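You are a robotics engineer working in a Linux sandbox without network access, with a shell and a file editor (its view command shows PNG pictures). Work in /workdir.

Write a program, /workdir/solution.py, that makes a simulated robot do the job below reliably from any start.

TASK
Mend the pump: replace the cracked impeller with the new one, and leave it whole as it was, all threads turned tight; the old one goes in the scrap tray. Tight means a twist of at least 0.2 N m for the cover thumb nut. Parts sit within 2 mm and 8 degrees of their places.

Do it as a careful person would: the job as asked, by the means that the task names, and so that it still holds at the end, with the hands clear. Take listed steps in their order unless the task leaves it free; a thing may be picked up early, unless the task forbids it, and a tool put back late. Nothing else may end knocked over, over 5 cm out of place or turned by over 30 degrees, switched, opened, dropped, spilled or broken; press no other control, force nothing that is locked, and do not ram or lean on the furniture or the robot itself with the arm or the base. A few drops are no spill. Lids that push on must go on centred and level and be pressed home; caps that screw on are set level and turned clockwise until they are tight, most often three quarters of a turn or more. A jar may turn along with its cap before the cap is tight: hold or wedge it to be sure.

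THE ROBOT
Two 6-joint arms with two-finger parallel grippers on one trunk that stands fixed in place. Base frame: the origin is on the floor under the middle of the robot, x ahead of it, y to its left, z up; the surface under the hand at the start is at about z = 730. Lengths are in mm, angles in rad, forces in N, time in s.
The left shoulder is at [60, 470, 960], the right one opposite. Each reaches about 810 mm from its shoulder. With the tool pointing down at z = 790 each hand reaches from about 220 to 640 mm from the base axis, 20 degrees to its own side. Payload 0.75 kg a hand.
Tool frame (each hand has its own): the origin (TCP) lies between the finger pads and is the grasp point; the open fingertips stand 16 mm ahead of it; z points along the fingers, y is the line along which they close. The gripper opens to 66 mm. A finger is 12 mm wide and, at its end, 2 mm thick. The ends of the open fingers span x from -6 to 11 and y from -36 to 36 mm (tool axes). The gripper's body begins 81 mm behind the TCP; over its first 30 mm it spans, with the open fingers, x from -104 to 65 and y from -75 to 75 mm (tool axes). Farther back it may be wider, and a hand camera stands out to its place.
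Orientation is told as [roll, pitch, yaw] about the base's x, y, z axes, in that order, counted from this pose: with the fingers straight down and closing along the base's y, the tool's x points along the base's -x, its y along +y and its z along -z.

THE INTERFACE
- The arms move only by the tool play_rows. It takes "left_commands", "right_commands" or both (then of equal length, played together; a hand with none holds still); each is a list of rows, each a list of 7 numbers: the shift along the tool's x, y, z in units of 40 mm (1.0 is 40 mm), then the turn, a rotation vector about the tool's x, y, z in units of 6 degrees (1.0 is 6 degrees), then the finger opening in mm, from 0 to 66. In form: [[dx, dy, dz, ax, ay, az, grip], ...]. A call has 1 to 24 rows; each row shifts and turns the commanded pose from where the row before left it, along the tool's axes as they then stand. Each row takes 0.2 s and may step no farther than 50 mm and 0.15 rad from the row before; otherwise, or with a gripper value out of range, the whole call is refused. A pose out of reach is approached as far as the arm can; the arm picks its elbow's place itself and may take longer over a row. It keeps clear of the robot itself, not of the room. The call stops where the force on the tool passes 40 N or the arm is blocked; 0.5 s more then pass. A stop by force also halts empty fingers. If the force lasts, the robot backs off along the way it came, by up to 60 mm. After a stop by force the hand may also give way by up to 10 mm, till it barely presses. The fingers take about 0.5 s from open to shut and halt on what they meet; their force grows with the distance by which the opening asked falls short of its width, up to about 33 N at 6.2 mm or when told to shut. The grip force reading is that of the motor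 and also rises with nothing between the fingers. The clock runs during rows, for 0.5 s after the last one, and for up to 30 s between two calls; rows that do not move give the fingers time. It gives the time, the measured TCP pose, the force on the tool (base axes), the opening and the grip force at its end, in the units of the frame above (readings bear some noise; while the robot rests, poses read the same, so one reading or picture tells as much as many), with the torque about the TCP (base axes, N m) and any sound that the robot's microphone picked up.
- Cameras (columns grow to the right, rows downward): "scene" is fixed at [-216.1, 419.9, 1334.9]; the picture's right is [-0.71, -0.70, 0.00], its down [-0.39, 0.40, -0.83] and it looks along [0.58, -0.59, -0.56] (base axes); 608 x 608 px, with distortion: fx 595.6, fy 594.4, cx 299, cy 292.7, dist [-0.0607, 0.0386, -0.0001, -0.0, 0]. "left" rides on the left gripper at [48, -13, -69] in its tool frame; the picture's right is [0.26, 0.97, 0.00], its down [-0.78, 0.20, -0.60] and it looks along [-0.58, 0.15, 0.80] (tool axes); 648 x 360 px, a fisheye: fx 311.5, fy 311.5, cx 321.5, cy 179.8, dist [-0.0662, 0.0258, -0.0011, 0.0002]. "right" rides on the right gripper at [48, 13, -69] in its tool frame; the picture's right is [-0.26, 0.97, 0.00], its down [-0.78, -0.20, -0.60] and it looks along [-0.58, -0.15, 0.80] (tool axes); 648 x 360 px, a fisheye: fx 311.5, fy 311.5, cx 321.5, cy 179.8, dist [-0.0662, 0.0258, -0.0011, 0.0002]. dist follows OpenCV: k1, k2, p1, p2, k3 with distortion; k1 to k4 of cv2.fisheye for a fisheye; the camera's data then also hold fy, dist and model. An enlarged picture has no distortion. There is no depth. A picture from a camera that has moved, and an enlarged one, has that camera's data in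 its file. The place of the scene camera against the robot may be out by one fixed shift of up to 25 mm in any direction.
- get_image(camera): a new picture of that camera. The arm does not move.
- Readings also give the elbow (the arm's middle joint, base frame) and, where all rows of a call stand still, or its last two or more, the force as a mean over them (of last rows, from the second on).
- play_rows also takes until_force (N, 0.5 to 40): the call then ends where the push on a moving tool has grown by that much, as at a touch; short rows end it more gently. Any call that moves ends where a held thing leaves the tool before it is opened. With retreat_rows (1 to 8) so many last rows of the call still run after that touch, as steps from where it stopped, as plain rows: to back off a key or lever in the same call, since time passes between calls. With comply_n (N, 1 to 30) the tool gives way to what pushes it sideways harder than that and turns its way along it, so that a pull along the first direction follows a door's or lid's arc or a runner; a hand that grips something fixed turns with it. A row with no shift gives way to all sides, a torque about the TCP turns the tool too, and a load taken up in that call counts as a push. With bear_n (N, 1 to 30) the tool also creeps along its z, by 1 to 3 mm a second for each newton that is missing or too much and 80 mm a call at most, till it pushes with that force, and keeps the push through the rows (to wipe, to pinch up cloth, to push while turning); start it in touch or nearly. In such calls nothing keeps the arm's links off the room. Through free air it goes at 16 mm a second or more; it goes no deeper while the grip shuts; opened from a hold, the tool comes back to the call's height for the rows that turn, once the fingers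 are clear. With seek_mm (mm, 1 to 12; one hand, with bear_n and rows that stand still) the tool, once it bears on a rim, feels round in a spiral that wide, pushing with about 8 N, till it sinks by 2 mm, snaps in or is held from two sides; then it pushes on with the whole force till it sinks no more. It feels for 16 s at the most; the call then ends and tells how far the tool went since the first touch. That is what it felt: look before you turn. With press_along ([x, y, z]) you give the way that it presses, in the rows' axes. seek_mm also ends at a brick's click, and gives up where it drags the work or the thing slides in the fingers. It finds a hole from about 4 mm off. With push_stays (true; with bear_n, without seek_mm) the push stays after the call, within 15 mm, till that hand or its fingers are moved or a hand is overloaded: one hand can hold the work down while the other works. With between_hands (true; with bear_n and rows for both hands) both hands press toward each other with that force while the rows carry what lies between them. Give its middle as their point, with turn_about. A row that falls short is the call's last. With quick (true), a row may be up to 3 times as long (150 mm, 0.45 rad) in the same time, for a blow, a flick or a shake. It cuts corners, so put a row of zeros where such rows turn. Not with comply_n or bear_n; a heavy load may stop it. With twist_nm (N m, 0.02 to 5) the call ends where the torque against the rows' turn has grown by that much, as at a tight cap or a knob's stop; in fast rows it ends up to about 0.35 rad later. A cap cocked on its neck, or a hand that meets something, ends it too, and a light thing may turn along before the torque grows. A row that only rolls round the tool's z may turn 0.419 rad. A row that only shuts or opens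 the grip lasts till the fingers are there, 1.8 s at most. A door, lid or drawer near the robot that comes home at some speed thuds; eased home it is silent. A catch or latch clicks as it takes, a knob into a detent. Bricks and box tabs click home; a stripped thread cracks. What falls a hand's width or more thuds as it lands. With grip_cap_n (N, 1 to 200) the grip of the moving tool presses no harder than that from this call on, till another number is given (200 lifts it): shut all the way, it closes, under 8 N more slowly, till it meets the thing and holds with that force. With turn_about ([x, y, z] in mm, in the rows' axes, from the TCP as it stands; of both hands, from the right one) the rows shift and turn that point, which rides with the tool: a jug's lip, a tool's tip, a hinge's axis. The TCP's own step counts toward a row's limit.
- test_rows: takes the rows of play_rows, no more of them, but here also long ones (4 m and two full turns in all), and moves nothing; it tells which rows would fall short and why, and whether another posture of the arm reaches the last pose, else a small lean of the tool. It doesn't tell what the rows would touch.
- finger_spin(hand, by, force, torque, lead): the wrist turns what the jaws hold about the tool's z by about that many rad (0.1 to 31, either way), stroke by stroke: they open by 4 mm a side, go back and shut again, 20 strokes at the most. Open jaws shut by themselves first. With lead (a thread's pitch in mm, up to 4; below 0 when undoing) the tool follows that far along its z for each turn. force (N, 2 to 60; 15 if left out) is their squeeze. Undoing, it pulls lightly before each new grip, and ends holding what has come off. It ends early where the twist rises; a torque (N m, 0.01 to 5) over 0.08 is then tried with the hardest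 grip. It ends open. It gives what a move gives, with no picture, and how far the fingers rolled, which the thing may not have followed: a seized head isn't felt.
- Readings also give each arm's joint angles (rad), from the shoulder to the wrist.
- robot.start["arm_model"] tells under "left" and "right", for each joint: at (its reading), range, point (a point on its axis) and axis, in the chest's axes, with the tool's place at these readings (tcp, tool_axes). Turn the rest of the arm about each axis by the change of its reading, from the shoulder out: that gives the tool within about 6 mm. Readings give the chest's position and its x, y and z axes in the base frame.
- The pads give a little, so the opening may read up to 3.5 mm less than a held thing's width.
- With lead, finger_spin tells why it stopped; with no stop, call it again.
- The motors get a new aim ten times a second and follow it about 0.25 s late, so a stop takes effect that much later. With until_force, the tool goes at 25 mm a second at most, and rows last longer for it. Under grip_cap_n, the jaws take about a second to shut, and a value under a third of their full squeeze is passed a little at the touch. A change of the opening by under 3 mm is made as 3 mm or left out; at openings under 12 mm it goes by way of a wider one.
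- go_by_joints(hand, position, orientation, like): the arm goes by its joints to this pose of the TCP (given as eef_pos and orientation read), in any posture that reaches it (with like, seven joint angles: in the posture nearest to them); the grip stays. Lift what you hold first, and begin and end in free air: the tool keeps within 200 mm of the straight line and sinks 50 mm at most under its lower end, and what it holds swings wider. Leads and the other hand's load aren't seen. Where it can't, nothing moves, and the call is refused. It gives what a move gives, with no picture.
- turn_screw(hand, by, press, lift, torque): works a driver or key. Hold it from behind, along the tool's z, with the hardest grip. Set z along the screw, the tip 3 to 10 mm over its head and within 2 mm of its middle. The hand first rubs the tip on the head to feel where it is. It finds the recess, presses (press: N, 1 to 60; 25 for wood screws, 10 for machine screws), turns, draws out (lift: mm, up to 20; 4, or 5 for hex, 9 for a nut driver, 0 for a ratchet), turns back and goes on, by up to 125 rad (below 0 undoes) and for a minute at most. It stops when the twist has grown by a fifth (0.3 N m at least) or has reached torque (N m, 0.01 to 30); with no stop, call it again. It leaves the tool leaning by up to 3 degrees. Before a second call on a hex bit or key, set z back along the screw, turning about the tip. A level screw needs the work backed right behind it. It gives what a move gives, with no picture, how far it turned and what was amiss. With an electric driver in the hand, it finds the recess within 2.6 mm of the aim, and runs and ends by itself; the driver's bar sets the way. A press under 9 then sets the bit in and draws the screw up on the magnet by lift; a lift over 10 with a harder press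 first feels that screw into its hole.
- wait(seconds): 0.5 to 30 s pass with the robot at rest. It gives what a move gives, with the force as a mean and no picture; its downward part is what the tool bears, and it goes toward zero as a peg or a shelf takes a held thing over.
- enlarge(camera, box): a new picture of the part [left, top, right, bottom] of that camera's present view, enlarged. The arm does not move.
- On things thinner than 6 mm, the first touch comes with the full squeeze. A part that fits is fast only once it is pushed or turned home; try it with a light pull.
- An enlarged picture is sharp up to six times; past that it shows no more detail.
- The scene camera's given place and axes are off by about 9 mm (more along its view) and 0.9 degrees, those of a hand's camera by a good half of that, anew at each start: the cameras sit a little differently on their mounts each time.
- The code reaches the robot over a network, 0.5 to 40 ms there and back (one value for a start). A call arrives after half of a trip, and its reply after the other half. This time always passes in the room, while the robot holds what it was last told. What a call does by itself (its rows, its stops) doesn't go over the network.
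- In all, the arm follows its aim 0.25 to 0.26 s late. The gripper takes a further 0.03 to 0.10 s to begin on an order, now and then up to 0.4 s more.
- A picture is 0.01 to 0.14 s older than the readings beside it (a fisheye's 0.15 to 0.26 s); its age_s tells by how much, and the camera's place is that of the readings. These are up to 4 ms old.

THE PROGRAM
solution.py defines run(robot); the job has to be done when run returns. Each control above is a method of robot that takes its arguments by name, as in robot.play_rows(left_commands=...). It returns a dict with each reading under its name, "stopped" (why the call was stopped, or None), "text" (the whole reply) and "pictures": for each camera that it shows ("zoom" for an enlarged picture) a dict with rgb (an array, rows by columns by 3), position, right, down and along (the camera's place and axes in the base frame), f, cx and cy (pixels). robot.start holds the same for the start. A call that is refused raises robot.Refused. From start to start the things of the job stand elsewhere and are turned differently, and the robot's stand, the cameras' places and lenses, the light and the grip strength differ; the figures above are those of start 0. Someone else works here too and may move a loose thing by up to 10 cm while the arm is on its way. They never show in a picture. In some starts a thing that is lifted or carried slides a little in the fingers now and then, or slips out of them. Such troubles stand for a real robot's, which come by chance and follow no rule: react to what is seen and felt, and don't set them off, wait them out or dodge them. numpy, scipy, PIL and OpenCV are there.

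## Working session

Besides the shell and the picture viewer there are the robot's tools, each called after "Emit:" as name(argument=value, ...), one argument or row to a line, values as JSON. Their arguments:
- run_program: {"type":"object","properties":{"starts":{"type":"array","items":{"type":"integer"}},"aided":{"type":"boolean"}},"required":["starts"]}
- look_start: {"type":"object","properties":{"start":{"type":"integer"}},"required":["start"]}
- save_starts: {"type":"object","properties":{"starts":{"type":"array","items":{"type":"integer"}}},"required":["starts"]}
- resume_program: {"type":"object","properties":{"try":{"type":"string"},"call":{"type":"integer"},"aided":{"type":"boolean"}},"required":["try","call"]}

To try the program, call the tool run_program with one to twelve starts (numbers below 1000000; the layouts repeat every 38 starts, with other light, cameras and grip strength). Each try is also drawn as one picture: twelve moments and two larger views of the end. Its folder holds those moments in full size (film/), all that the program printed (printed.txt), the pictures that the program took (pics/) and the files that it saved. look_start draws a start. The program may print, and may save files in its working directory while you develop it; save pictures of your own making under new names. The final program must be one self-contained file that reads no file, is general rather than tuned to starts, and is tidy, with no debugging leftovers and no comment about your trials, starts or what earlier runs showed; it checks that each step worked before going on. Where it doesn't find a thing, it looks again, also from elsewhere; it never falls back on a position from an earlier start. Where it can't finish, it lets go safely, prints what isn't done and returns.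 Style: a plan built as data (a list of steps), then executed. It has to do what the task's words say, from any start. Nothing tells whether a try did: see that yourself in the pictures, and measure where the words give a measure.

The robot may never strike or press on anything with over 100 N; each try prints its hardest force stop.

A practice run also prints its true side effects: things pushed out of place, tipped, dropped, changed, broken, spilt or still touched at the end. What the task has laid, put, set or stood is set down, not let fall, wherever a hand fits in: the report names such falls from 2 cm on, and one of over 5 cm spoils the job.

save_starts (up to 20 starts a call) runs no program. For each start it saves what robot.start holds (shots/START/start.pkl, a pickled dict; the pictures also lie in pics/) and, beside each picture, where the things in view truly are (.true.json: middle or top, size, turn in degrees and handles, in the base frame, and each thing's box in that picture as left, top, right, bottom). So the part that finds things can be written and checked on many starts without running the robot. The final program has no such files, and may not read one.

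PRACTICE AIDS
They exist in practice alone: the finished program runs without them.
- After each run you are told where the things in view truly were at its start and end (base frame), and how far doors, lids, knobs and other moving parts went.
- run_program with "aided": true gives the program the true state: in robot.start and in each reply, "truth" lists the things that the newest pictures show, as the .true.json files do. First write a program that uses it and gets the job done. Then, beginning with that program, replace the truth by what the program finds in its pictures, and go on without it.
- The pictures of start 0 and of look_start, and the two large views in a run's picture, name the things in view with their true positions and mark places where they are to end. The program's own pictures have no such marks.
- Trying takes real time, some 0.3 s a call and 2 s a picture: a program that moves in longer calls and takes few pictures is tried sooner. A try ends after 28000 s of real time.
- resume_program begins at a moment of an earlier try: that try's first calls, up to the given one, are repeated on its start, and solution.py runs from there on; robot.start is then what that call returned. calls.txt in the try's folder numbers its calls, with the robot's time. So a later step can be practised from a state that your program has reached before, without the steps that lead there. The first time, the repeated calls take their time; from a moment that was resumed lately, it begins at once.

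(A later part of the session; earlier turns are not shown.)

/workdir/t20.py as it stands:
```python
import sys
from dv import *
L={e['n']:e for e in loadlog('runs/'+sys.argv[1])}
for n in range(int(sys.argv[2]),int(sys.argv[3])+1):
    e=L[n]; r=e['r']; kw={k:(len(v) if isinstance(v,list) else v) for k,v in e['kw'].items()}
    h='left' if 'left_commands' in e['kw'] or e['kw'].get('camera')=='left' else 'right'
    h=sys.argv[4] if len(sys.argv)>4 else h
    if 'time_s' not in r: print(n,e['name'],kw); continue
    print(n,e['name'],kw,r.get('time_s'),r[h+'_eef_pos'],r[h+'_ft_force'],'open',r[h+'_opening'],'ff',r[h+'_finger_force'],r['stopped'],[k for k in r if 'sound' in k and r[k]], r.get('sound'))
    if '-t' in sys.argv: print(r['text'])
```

View /workdir/v/a.png

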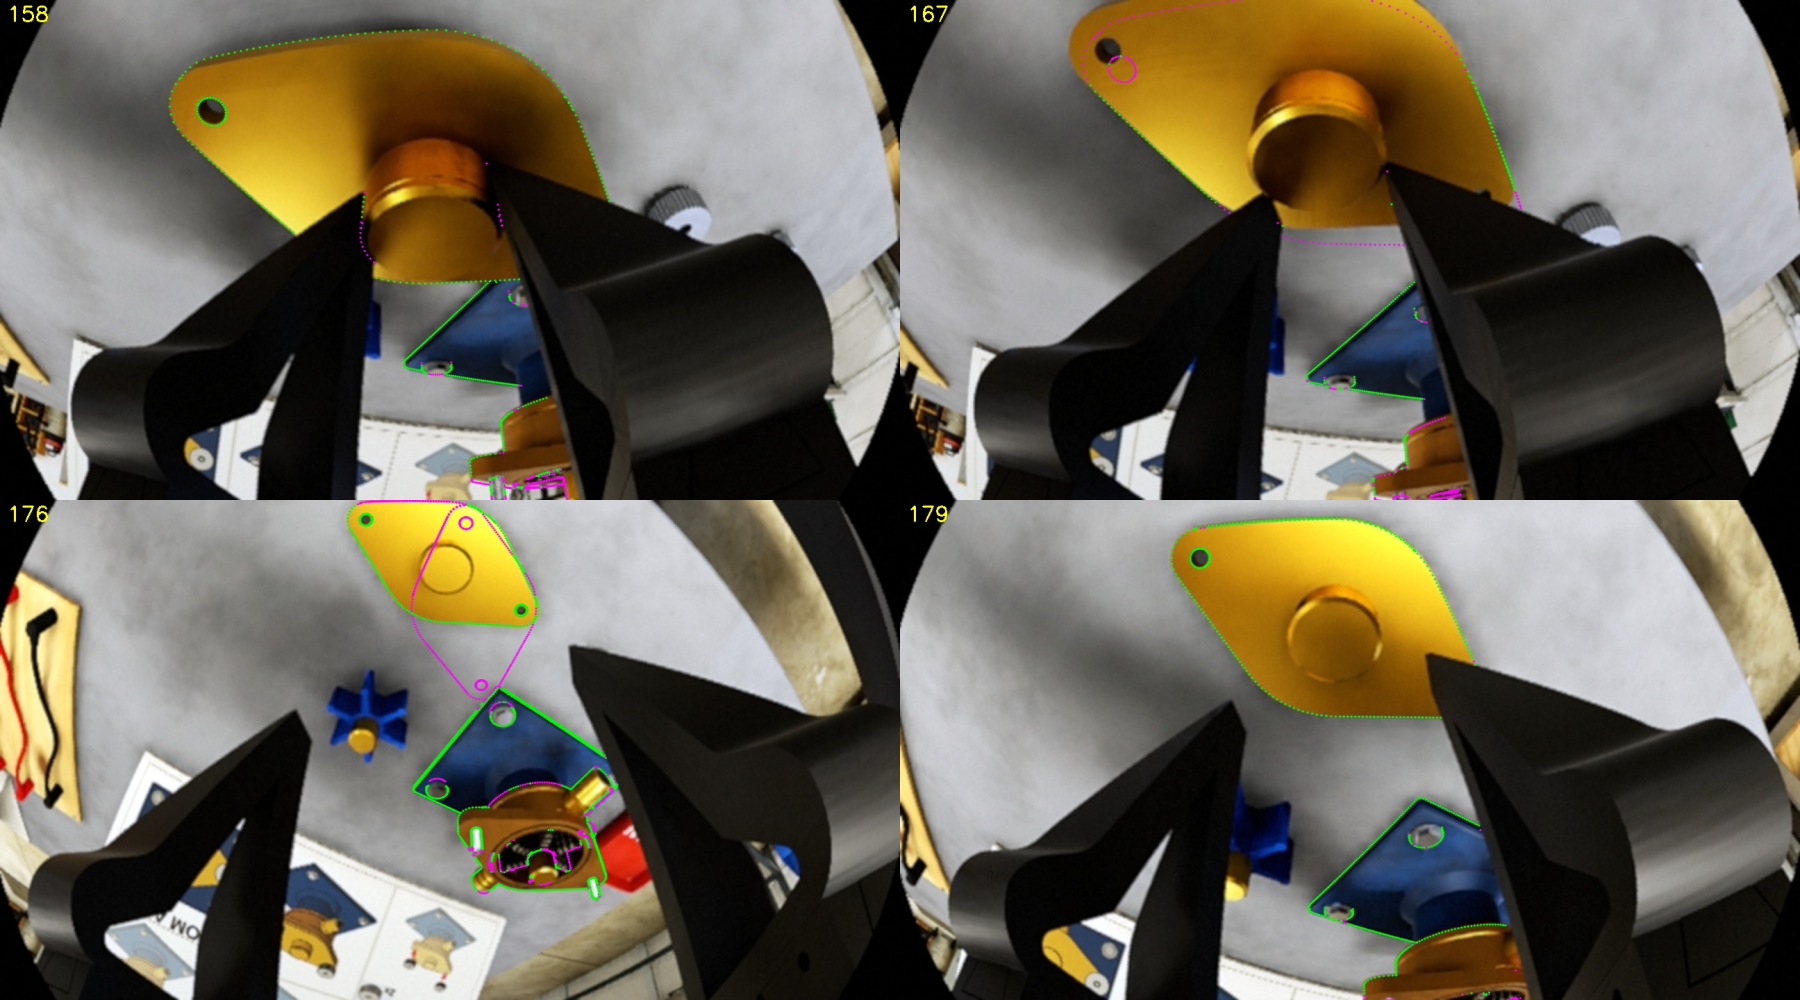

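```bash
cd /workdir; for d in runs/02[1-6]_*; do echo "== $d $(grep -c ' hold ' $d/dev.txt) holds, last: $(grep DONE $d/dev.txt | tail -1 | cut -c1-70)"; grep -E "TROUBLE|STOP" $d/dev.txt | cut -c1-170 | head -6; grep ' hold ' $d/dev.txt | awk '{s=$0; sub(/.*waist \[/,"",s); sub(/\].*/,"",s); split(s,a," "); if (a[3]>13.2||a[3]<8.5) print}' | cut -c1-190 | head -8; done
```

```text
== runs/021_start0 0 holds, last: [33 72s] DONE find the pump, the new impeller and the scrap tray cpu 2
== runs/021_start1 0 holds, last: [17 41s] DONE find the pump, the new impeller and the scrap tray cpu 2
== runs/021_start14 0 holds, last: [17 40s] DONE find the pump, the new impeller and the scrap tray cpu 1
== runs/021_start22 0 holds, last: [17 38s] DONE find the pump, the new impeller and the scrap tray cpu 1
== runs/021_start23 0 holds, last: [17 38s] DONE find the pump, the new impeller and the scrap tray cpu 1
== runs/021_start25 0 holds, last: [17 35s] DONE find the pump, the new impeller and the scrap tray cpu 1
== runs/021_start3 0 holds, last: [17 36s] DONE find the pump, the new impeller and the scrap tray cpu 1
== runs/021_start31 0 holds, last: [17 39s] DONE find the pump, the new impeller and the scrap tray cpu 1
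== runs/021_start34 0 holds, last: [21 48s] DONE find the pump, the new impeller and the scrap tray cpu 2
== runs/021_start36 0 holds, last: [29 66s] DONE find the pump, the new impeller and the scrap tray cpu 2
== runs/021_start7 0 holds, last: [24 46s] DONE find the pump, the new impeller and the scrap tray cpu 1
== runs/021_start8 0 holds, last: [20 46s] DONE find the pump, the new impeller and the scrap tray cpu 1
== runs/022_start0 32 holds, last: [556 844s] DONE move the hands clear cpu 64.65
[226 398s] r hold new impeller 0.63/229 waist [-0.7 -0.7 13.9] change [-0.9  2.8 -1.8] (270.5,-197.5,844.7 y-19.7 t3.1) T(274,-204,869 y-141 t1) open 16.7
[230 404s] r hold new impeller 0.55/227 waist [-1.1 -0.7 14.9] change [-0.1  1.3 -1.6] (345.4,48.1,821.5 y-58.4 t2.2) T(346,42,847 y179 t3) open 16.3
== runs/022_start1 19 holds, last: [169 309s] DONE lay the cover aside cpu 33.56
[191 338s] TROUBLE put the cracked impeller in the scrap tray the scrap tray is not where it was
[202 352s] TROUBLE put the cracked impeller in the scrap tray the scrap tray is not where it was
[210 362s] TROUBLE put the cracked impeller in the scrap tray the scrap tray is not where it was
[224 386s] TROUBLE put the cracked impeller in the scrap tray the scrap tray is not where it was
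[232 396s] TROUBLE put the cracked impeller in the scrap tray the scrap tray is not where it was
[70 147s] l hold left thumb nut 0.71/147 waist [ 0.1 -0.  14. ] change [-0.1  1.1  0.2] (307.5,22.1,754.2 y179.6 t1.0) T(310,38,760 y-143 t2) open 24.1
[134 262s] r hold right thumb nut 0.76/140 waist [ 0.9  0.1 19.1] change [ 0.3 -0.9 -0.1] (446.4,-77.9,833.5 y0.2 t1.4) T(448,-60,840 y7 t6) open 24.3
[139 271s] r hold right thumb nut 0.70/140 waist [ 1.1  0.2 18.5] change [ 0.  -0.1  0.1] (457.7,-172.6,759.2 y-150.1 t0.3) T(462,-156,765 y-142 t5) open 24.1
[202 352s] l hold cracked impeller 0.78/264 waist [ 2.7 -0.  13.4] change [ 0.  -0.1 -0.1] (419.6,115.0,845.9 y2.1 t0.3) T(422,132,868 y2 t1) open 16.7
== runs/022_start7 6 holds, last: [190 342s] DONE lay the cover aside cpu 37.25
[205 361s] TROUBLE put the cracked impeller in the scrap tray the cracked impeller is no longer in the fingers
[244 437s] TROUBLE put the cracked impeller in the scrap tray the cracked impeller can't be found
[283 520s] TROUBLE put the cracked impeller in the scrap tray the cracked impeller can't be found
[322 601s] TROUBLE put the cracked impeller in the scrap tray the cracked impeller can't be found
[361 684s] TROUBLE put the cracked impeller in the scrap tray the cracked impeller can't be found
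[184 334s] r hold cover 0.90/176 waist [ 1.9  0.  15.1] change [ 0.2  0.6 -3.8] (410.4,-251.9,752.9 y-56.6 t0.4) T(416,-253,763 y-56 t0) open 29.4
== runs/023_start0 8 holds, last: [259 476s] DONE experiment cpu 23.27
[259 476s] TROUBLE a pose is out of reach
[248 441s] r hold new impeller 0.66/281 waist [ 1.8 -0.2 15.1] change [ 0.9 -0.2 -2.8] (346.8,50.8,807.9 y-63.1 t1.1) T(350,46,830 y177 t1) open 16.7
[256 470s] r hold new impeller 0.63/246 waist [3.5 0.3 7.1] change [ -6.2 -15.2  -2.6] (349.7,55.8,811.9 y-56.1 t19.1) T(353,44,832 y-176 t19) open 17.0
== runs/024_start0 32 holds, last: [473 893s] DONE experiment cpu 51.64
[283 538s] r hold new impeller 0.64/246 waist [3.7 0.2 8.4] change [0.3 1.  0.3] (346.6,51.3,807.0 y-60.3 t0.7) T(351,47,828 y-180 t1) open 16.7
[296 574s] r hold new impeller 0.63/271 waist [ 4.  -0.1  8.3] change [-0.1 -0.6 -0.2] (335.3,52.9,819.0 y-61.5 t3.1) T(339,47,840 y179 t3) open 17.0
== runs/025_start1 2 holds, last: [133 262s] DONE unscrew the right thumb nut cpu 30.72
[129 256s] STOP stopped in row 7 (right hand): the held thing left the tool; the commanded pose is now the measured one
[129 256s] TROUBLE unscrew the right thumb nut stopped in row 7 (right hand): the held thing left the tool; the commanded pose is now the measured one
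[156 300s] TROUBLE lay the right thumb nut aside the right thumb nut is not where it was
[169 318s] TROUBLE lay the right thumb nut aside the right thumb nut is not where it was
[182 336s] TROUBLE lay the right thumb nut aside the right thumb nut is not where it was
[196 355s] TROUBLE lay the right thumb nut aside the right thumb nut is not where it was
== runs/025_start7 8 holds, last: [191 336s] DONE lay the cover aside cpu 38.02
[221 378s] TROUBLE put the cracked impeller in the scrap tray the cracked impeller is not where it was
[241 413s] TROUBLE put the cracked impeller in the scrap tray the fingers didn't close on the cracked impeller
[255 431s] TROUBLE put the cracked impeller in the scrap tray the fingers didn't close on the cracked impeller
[270 451s] TROUBLE put the cracked impeller in the scrap tray the fingers didn't close on the cracked impeller
[286 472s] TROUBLE put the cracked impeller in the scrap tray the fingers didn't close on the cracked impeller
== runs/025_start8 0 holds, last: [20 46s] DONE find the pump, the new impeller and the scrap tray cpu 1
[34 73s] TROUBLE unscrew the left thumb nut the pump didn't show as expected
[48 97s] TROUBLE unscrew the left thumb nut the pump didn't show as expected
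[62 122s] TROUBLE unscrew the left thumb nut the pump didn't show as expected
[76 147s] TROUBLE unscrew the left thumb nut the pump didn't show as expected
[90 171s] TROUBLE unscrew the left thumb nut the pump didn't show as expected
== runs/026_start17 19 holds, last: [464 739s] DONE set the left thumb nut on its stud cpu 50.6
[639 1035s] STOP stopped in row 3 (right hand): the held thing left the tool; the commanded pose is now the measured one
[639 1035s] TROUBLE screw the left thumb nut tight stopped in row 3 (right hand): the held thing left the tool; the commanded pose is now the measured one
[652 1052s] TROUBLE screw the left thumb nut tight the pump didn't show as expected
[663 1069s] TROUBLE screw the left thumb nut tight the pump didn't show as expected
[674 1086s] TROUBLE screw the left thumb nut tight the pump didn't show as expected
[685 1103s] TROUBLE screw the left thumb nut tight the pump didn't show as expected
== runs/026_start4 25 holds, last: [538 840s] DONE move the hands clear cpu 64.31
[160 298s] TROUBLE lay the cover aside something is in the way of the cover
[169 314s] STOP stopped in row 8 (right hand): the force on the tool passed its limit at 40 N (the readings are from after the stop); the commanded pose is now the measur
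[169 314s] TROUBLE lay the cover aside stopped in row 8 (right hand): the force on the tool passed its limit at 40 N (the readings are from after the stop); the commanded
[129 254s] r hold right thumb nut 0.80/139 waist [ 0.  -0.2 18.3] change [ 0.2 12.7 -1.8] (440.6,-65.2,839.5 y2.1 t12.0) T(447,-60,846 y42 t12) open 24.1
[134 264s] r hold right thumb nut 0.87/139 waist [ 0.2 -0.1 18.1] change [ 0.1  0.6 -0.3] (331.8,-41.5,758.5 y-149.8 t0.3) T(339,-37,765 y-110 t1) open 24.1
[167 309s] r hold cover 0.42/231 waist [ 9.   0.5 18.1] change [-5.2  2.2  0.8] (342.1,-149.5,742.8 y0.2 t5.9) T(348,-149,750 y0 t1) open 26.6
== runs/026_start6 20 holds, last: [560 859s] DONE move the hands clear cpu 62.09
[134 259s] STOP stopped in row 13 (left hand): the held thing left the tool; the commanded pose is now the measured one
[134 259s] TROUBLE unscrew the right thumb nut stopped in row 13 (left hand): the held thing left the tool; the commanded pose is now the measured one
[340 550s] TROUBLE set the left thumb nut on its stud the left thumb nut is not where it was
[535 825s] STOP stopped in row 1 (left hand): the held thing left the tool; the commanded pose is now the measured one
[535 825s] TROUBLE screw the right thumb nut tight stopped in row 1 (left hand): the held thing left the tool; the commanded pose is now the measured one
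[537 828s] STOP stopped in row 1 (left hand): the held thing left the tool; the commanded pose is now the measured one
== runs/026_start8 22 holds, last: [632 1020s] DONE move the hands clear cpu 59.68
[615 996s] STOP stopped in row 14 (left hand): the torque grew by the amount asked; the commanded pose is now the measured one
[250 460s] l hold cover 0.92/179 waist [ 3.1  0.  15.2] change [ 0.3 -0.6  4. ] (499.5,94.0,833.3 y-3.8 t1.1) T(498,98,843 y-4 t1) open 29.2
[255 467s] l hold cover 0.85/164 waist [ 4.8  0.1 21.6] change [-0.3 -0.9 -1.5] (408.1,271.3,751.3 y-58.5 t1.3) T(406,274,762 y-58 t2) open 28.5
```

```bash
cd /workdir; python t20.py 022_start7 196 208 right; sed -n '/^\[19[5-9] /,/^\[215 /p' runs/022_start7/dev.txt | cut -c1-230 | head -30; echo; python t20.py 025_start1 124 133 right; sed -n '/^\[12[4-9] /,/^\[135 /p' runs/025_start1/dev.txt | cut -c1-230 | head; echo;  python t20.py 026_start6 126 140 left; sed -n '/^\[12[4-9] /,/^\[146 /p' runs/026_start6/dev.txt | cut -c1-230 | head -20; cat runs/026_start6/printed.txt | head -40
```

```text
196 wait {'seconds': 0.5} 350.6 [453.3, -102.1, 850.3] [-1.0, -0.2, 1.3] open 34.5 ff 0.0 None [] None
197 get_image {'camera': 'right'}
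198 play_rows {'right_commands': 5} 352.6 [452.7, -103.3, 828.5] [1.3, 2.2, 2.9] open 34.5 ff 0.0 None [] None
199 play_rows {'right_commands': 3} 353.7 [452.6, -103.6, 828.1] [0.0, -1.2, 1.0] open 34.5 ff 0.1 None [] None
200 play_rows {'right_commands': 3} 354.8 [451.1, -101.8, 827.5] [-2.0, -0.4, 2.4] open 34.5 ff 0.1 None [] None
201 play_rows {'right_commands': 2, 'grip_cap_n': 200} 355.9 [451.4, -102.2, 827.4] [4.0, 2.6, 1.3] open 16.1 ff 33.1 None [] None
202 play_rows {'right_commands': 11} 358.7 [449.9, -103.6, 859.0] [-0.6, -0.3, -4.5] open 16.4 ff 32.2 None [] None
203 play_rows {'right_commands': 4} 360.0 [448.6, -104.6, 888.0] [-0.7, 0.2, -5.4] open 15.6 ff 32.3 None [] None
204 wait {'seconds': 0.5} 361.0 [449.0, -104.4, 888.6] [0.0, -0.1, -5.3] open 10.8 ff 33.1 None [] None
205 get_image {'camera': 'right'}
206 wait {'seconds': 0.5} 362.1 [449.0, -104.5, 889.2] [0.6, 0.7, -4.6] open 10.8 ff 32.8 None [] None
207 wait {'seconds': 0.5} 363.1 [449.2, -104.4, 889.7] [0.3, -0.1, -4.1] open 10.8 ff 33.1 None [] None
208 play_rows {'right_commands': 2, 'grip_cap_n': 200} 364.2 [448.5, -104.9, 887.6] [-3.5, -2.9, -2.0] open 22.8 ff 0.0 None [] None
[197 351s] r pump OK 0.83/687 arm [-0.2  0.1  0.1  0.   0.1  0. ]  
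[200 355s]    settled 2 [ 0.79 -0.45  0.85] [-0.27 -0.04  0.  ]
[201 356s] grip cracked impeller F=[4.0, 2.6, 1.3] M=[-0.03, 0.09, 0.0] open=16.1 ff=33.1 lag=[  0. -13.   6.   2.  -6.   2.]
[205 361s] TROUBLE put the cracked impeller in the scrap tray the cracked impeller is no longer in the fingers
[211 366s] r pump OK 0.93/662 arm [-0.3 -0.2 -0.3 -0.   0.4 -0. ]  
[211 366s] r spot cracked impeller [512. -98.] no 0.40/35 arm [ 0.  0. -0.  0. -0. -0.] (504.1,-96.9,730.0 y-12.1 t0.0) T(449,-108,826 y-8 t9)
[211 366s] r spot cracked impeller [316.  94.] no 0.03/49 arm [ 0. -0.  0. -0. -0. -0.] (329.0,97.6,730.0 y15.1 t0.0) T(449,-108,826 y-8 t9)
[211 366s] r spot cracked impeller [478. -86.] no 0.00/0 arm [0. 0. 0. 0. 0. 0.] (478.0,-86.0,730.0 y0.0 t0.0) T(449,-108,826 y-8 t9)
[211 366s] r spot cracked impeller [ 484. -128.] no 0.17/16 arm [ 0.  0. -0.  0. -0.  0.] (481.6,-125.8,730.0 y-0.3 t0.0) T(449,-108,826 y-8 t9)
[214 373s] r pump OK 0.89/631 arm [-0.6  0.1 -0.1 -0.2  0.2 -0.1]  
[214 373s] r spot cracked impeller [ 374. -224.] no 0.22/77 arm [ 0.  0.  0.  0. -0.  0.] (380.7,-225.6,730.0 y-11.4 t0.0) T(449,-108,826 y-8 t9)
[214 373s] r spot cracked impeller [ 426. -234.] no 0.27/74 arm [-0. -0.  0. -0.  0. -0.] (425.5,-236.3,730.0 y7.3 t0.0) T(449,-108,826 y-8 t9)
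[214 373s] r spot cracked impeller [ 504. -102.] no 0.30/22 arm [ 0. -0. -0. -0. -0. -0.] (495.8,-104.8,730.0 y23.8 t0.0) T(449,-108,826 y-8 t9)
[214 373s] r spot cracked impeller [ 382. -204.] no 0.22/81 arm [-0. -0.  0. -0. -0.  0.] (382.2,-223.1,730.0 y-15.8 t0.0) T(449,-108,826 y-8 t9)
[217 381s] r pump OK 0.89/632 arm [-0.1  0.3  0.2  0.1  0.4 -0.1]  
[217 381s] r spot cracked impeller [ 372. -102.] no 0.20/71 arm [ 0. -0. -0.  0. -0. -0.] (376.0,-96.0,730.0 y22.7 t0.0) T(449,-108,826 y-8 t9)
[217 381s] r spot cracked impeller [258. -32.] no 0.02/71 arm [-0.  0.  0.  0.  0. -0.] (252.4,-30.3,730.0 y-21.8 t0.0) T(449,-108,826 y-8 t9)
[217 381s] r spot cracked impeller [ 316. -164.] no 0.50/153 arm [ 0. -0. -0. -0.  0. -0.] (309.6,-165.8,730.0 y-0.6 t0.0) T(449,-108,826 y-8 t9)
[217 381s] r spot cracked impeller [478. 262.] no 0.22/92 arm [-0. -0. -0. -0.  0.  0.] (475.9,266.2,730.0 y33.1 t0.0) T(449,-108,826 y-8 t9)
[220 388s] r pump OK 0.93/472 arm [ 0.1  0.  -0.  -0.1  0.2  0. ]  
[220 388s] r spot cracked impeller [ 622. -272.] no 0.27/64 arm [-0. -0.  0. -0.  0.  0.] (637.0,-282.3,730.0 y32.5 t0.0) T(449,-108,826 y-8 t9)
[220 388s] r spot cracked impeller [ 642. -280.] no 0.26/64 arm [ 0. -0. -0. -0. -0. -0.] (638.4,-282.6,730.0 y31.6 t0.0) T(449,-108,826 y-8 t9)
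[220 388s] r spot cracked impeller [ 510. -102.] no 0.37/26 arm [ 0.  0. -0.  0. -0. -0.] (495.0,-104.5,730.0 y-2.8 t0.0) T(449,-108,826 y-8 t9)
[220 388s] r spot cracked impeller [476. 198.] no 0.13/23 arm [-0. -0.  0.  0.  0. -0.] (492.9,198.3,730.0 y2.5 t0.0) T(449,-108,826 y-8 t9)
[223 394s] r pump OK 0.87/256 arm [ 0.3 -0.   0.   0.   0.2  0. ]  
[223 394s] r spot cracked impeller [518. -94.] no 0.64/19 arm [-0.  0.  0. -0.  0.  0.] (520.9,-88.7,730.0 y14.8 t0.0) T(449,-108,826 y-8 t9)
[223 394s] r spot cracked impeller [ 424. -224.] no 0.40/83 arm [ 0. -0.  0. -0. -0.  0.] (427.8,-219.3,730.0 y-26.3 t0.0) T(449,-108,826 y-8 t9)
[223 394s] r spot cracked impeller [ 396. -268.] no 0.25/73 arm [-0. -0.  0.  0.  0. -0.] (390.6,-268.3,730.0 y6.6 t0.0) T(449,-108,826 y-8 t9)
[223 394s] r spot cracked impeller [496. -58.] no 0.92/3 arm [-0. -0. -0. -0.  0.  0.] (496.2,-59.5,730.0 y33.4 t0.0) T(449,-108,826 y-8 t9)
[227 401s] l pump OK 0.81/232 arm [-0.2  0.2  0.  -0.1 -0.1 -0. ]  

124 play_rows {'right_commands': 2} 244.3 [451.0, -66.6, 842.9] [1.6, 1.7, 0.4] open 35.9 ff 0.0 None [] None
125 play_rows {'right_commands': 14} 247.6 [449.8, -67.6, 843.1] [-6.0, -6.6, -1.3] open 35.9 ff 0.0 None [] None
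126 play_rows {'right_commands': 2, 'grip_cap_n': 200.0} 248.8 [450.0, -67.8, 843.1] [0.6, -0.1, -0.6] open 24.5 ff 32.9 None [] None
127 play_rows {'right_commands': 14} 252.1 [449.6, -67.1, 843.4] [1.9, 2.3, -0.2] open 24.3 ff 32.7 None [] None
128 play_rows {'right_commands': 7} 254.0 [448.2, -68.8, 850.4] [-2.9, -2.1, -4.4] open 24.3 ff 32.6 None [] None
129 play_rows {'right_commands': 7} 256.2 [447.3, -70.2, 865.2] [-6.1, -6.2, -1.2] open 0.0 ff 25.8 stopped in row 7 (right hand): the held thing left the tool; the commanded pose is now the measured one [] None
130 wait {'seconds': 1.5} 258.2 [447.5, -70.2, 865.4] [-5.8, -4.9, -1.4] open 0.0 ff 25.7 None [] None
131 wait {'seconds': 1.5} 260.2 [447.6, -70.2, 865.6] [-4.9, -4.4, -1.0] open 0.0 ff 25.5 None [] None
132 play_rows {'right_commands': 2, 'grip_cap_n': 200} 261.4 [446.3, -71.7, 861.9] [9.9, 9.7, 0.6] open 12.1 ff 0.0 None [] None
133 play_rows {'right_commands': 3} 262.5 [445.2, -71.8, 862.8] [10.4, 9.7, -1.6] open 12.1 ff 0.1 None [] None
[125 248s]    settled 0 [ 1.21  0.91 -1.19] [ 1.05 -0.55  0.91]
[126 249s] grip right thumb nut F=[0.6, -0.1, -0.6] M=[0.06, -0.13, 0.01] open=24.5 ff=32.9 lag=[  2. -11.  12.  -1.  -2.  -3.]
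[127 252s] stroke 6.24 0.01 T(450,-59,828 y42 t1) F=[1.9, 2.3, -0.2] M=[0.09, -0.18, 0.0] open=24.3 ff=32.7 lag=[  1. -12.  14.  -2.  -3. -12.]
[128 254s] pull 6.88 T(448,-61,835 y42 t2) F=[-2.9, -2.1, -4.4] M=[0.16, -0.16, -0.03] open=24.3 ff=32.6 lag=[  1. -42.  11.  -0.  -8.  -2.]
[129 256s] STOP stopped in row 7 (right hand): the held thing left the tool; the commanded pose is now the measured one
[129 256s] TROUBLE unscrew the right thumb nut stopped in row 7 (right hand): the held thing left the tool; the commanded pose is now the measured one
[133 262s] DONE unscrew the right thumb nut cpu 30.72
[137 270s] r pump OK 0.93/415 arm [-0.   0.  -0.5  0.2 -0.2  0. ]  
[137 270s] r spot right thumb nut [306.  22.] OK 0.90/60 arm [ 0. -0. -0. -0. -0. -0.] (306.5,21.9,730.0 y-0.2 t0.0) T(388,-179,737 y133 t180)
[137 270s] r spot right thumb nut [442. -92.] no 0.13/102 arm [-0.  0. -0.  0.  0. -0.] (441.9,-91.3,730.0 y-0.2 t0.0) T(388,-179,737 y133 t180)

126 play_rows {'left_commands': 14} 244.4 [451.2, 44.9, 838.2] [-4.9, 5.4, -0.6] open 24.5 ff 33.5 None [] None
127 play_rows {'left_commands': 7} 246.3 [450.6, 45.6, 843.2] [-0.1, 0.8, -5.4] open 24.5 ff 32.8 None [] None
128 play_rows {'left_commands': 4} 247.6 [451.6, 44.7, 843.3] [9.1, -8.7, 0.3] open 24.5 ff 33.2 None [] None
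129 play_rows {'left_commands': 2} 248.8 [451.6, 44.7, 843.3] [3.3, -2.6, 0.1] open 36.4 ff 0.0 None [] None
130 play_rows {'left_commands': 14} 252.1 [452.2, 44.1, 843.9] [-1.9, 3.6, -0.2] open 36.4 ff 0.1 None [] None
131 play_rows {'left_commands': 3} 253.2 [452.5, 43.5, 842.7] [5.9, -6.3, 1.0] open 36.4 ff 0.0 None [] None
132 play_rows {'left_commands': 3} 254.4 [450.5, 45.2, 838.2] [6.0, -6.9, 0.5] open 36.4 ff 0.1 None [] None
133 play_rows {'left_commands': 2, 'grip_cap_n': 200.0} 255.5 [450.5, 45.3, 838.1] [9.0, -9.0, 4.7] open 24.5 ff 33.2 None [] None
134 play_rows {'left_commands': 14} 259.0 [436.6, 30.9, 840.4] [2.8, -4.2, 0.3] open 0.0 ff 23.0 stopped in row 13 (left hand): the held thing left the tool; the commanded pose is now the measured one [] None
135 wait {'seconds': 1.5} 261.0 [436.6, 31.0, 840.2] [2.8, -2.8, 0.6] open 0.0 ff 23.4 None [] None
136 play_rows {'left_commands': 2, 'grip_cap_n': 200} 262.1 [435.0, 29.5, 839.2] [9.5, -11.0, 1.5] open 12.1 ff 0.1 None [] None
137 play_rows {'left_commands': 4} 263.5 [434.6, 30.2, 858.3] [-1.1, 1.5, -5.2] open 12.1 ff 0.0 None [] None
138 wait {'seconds': 1.5} 265.5 [434.6, 30.1, 859.6] [-0.3, -1.0, -3.8] open 12.1 ff 0.0 None [] None
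139 play_rows {'left_commands': 3} 266.6 [434.8, 30.3, 864.1] [-1.3, 1.7, -3.6] open 42.0 ff 0.0 None [] None
140 play_rows {'left_commands': 24} 272.1 [442.3, 43.1, 892.2] [7.9, -9.3, -0.5] open 42.0 ff 0.1 None [] None
[124 240s]    settled 2 [1.02 0.33 1.56] [-0.11 -0.03 -0.04]
[125 241s] grip right thumb nut F=[-6.4, 6.5, 0.0] M=[-0.06, -0.04, -0.02] open=24.5 ff=32.4 lag=[  0. -15.  13.   9. -12.  -4.]
[126 244s] stroke 6.24 -0.01 T(450,41,828 y42 t0) F=[-4.9, 5.4, -0.6] M=[-0.13, -0.08, 0.0] open=24.5 ff=33.5 lag=[  0. -15.  12.  10. -11.   9.]
[127 246s] pull 5.01 T(450,41,833 y43 t1) F=[-0.1, 0.8, -5.4] M=[-0.17, -0.17, -0.01] open=24.5 ff=32.8 lag=[ -0. -44.   4.  13.  -2.  -3.]
[132 254s]    settled 2 [ 0.75 -0.59  1.64] [0.16 0.27 0.29]
[133 256s] grip right thumb nut F=[9.0, -9.0, 4.7] M=[0.08, 0.13, -0.01] open=24.5 ff=33.2 lag=[  0. -15.  11.   5.  -9.   1.]
[134 259s] STOP stopped in row 13 (left hand): the held thing left the tool; the commanded pose is now the measured one
[134 259s] TROUBLE unscrew the right thumb nut stopped in row 13 (left hand): the held thing left the tool; the commanded pose is now the measured one
[143 276s] l pump OK 0.79/407 arm [-0.3  0.  -0.   0.  -0.1 -0. ]  
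[146 279s] l pump OK 0.89/399 arm [ 0.2  0.1  0.  -0.1 -0.  -0. ]  
Trying to unscrew the right thumb nut: stopped in row 13 (left hand): the held thing left the tool; the commanded pose is now the measured one.
Trying to set the left thumb nut on its stud: the left thumb nut is not where it was.
Trying to screw the right thumb nut tight: stopped in row 1 (left hand): the held thing left the tool; the commanded pose is now the measured one.
Trying to screw the right thumb nut tight: stopped in row 1 (left hand): the held thing left the tool; the commanded pose is now the measured one.
The pump is mended.
```

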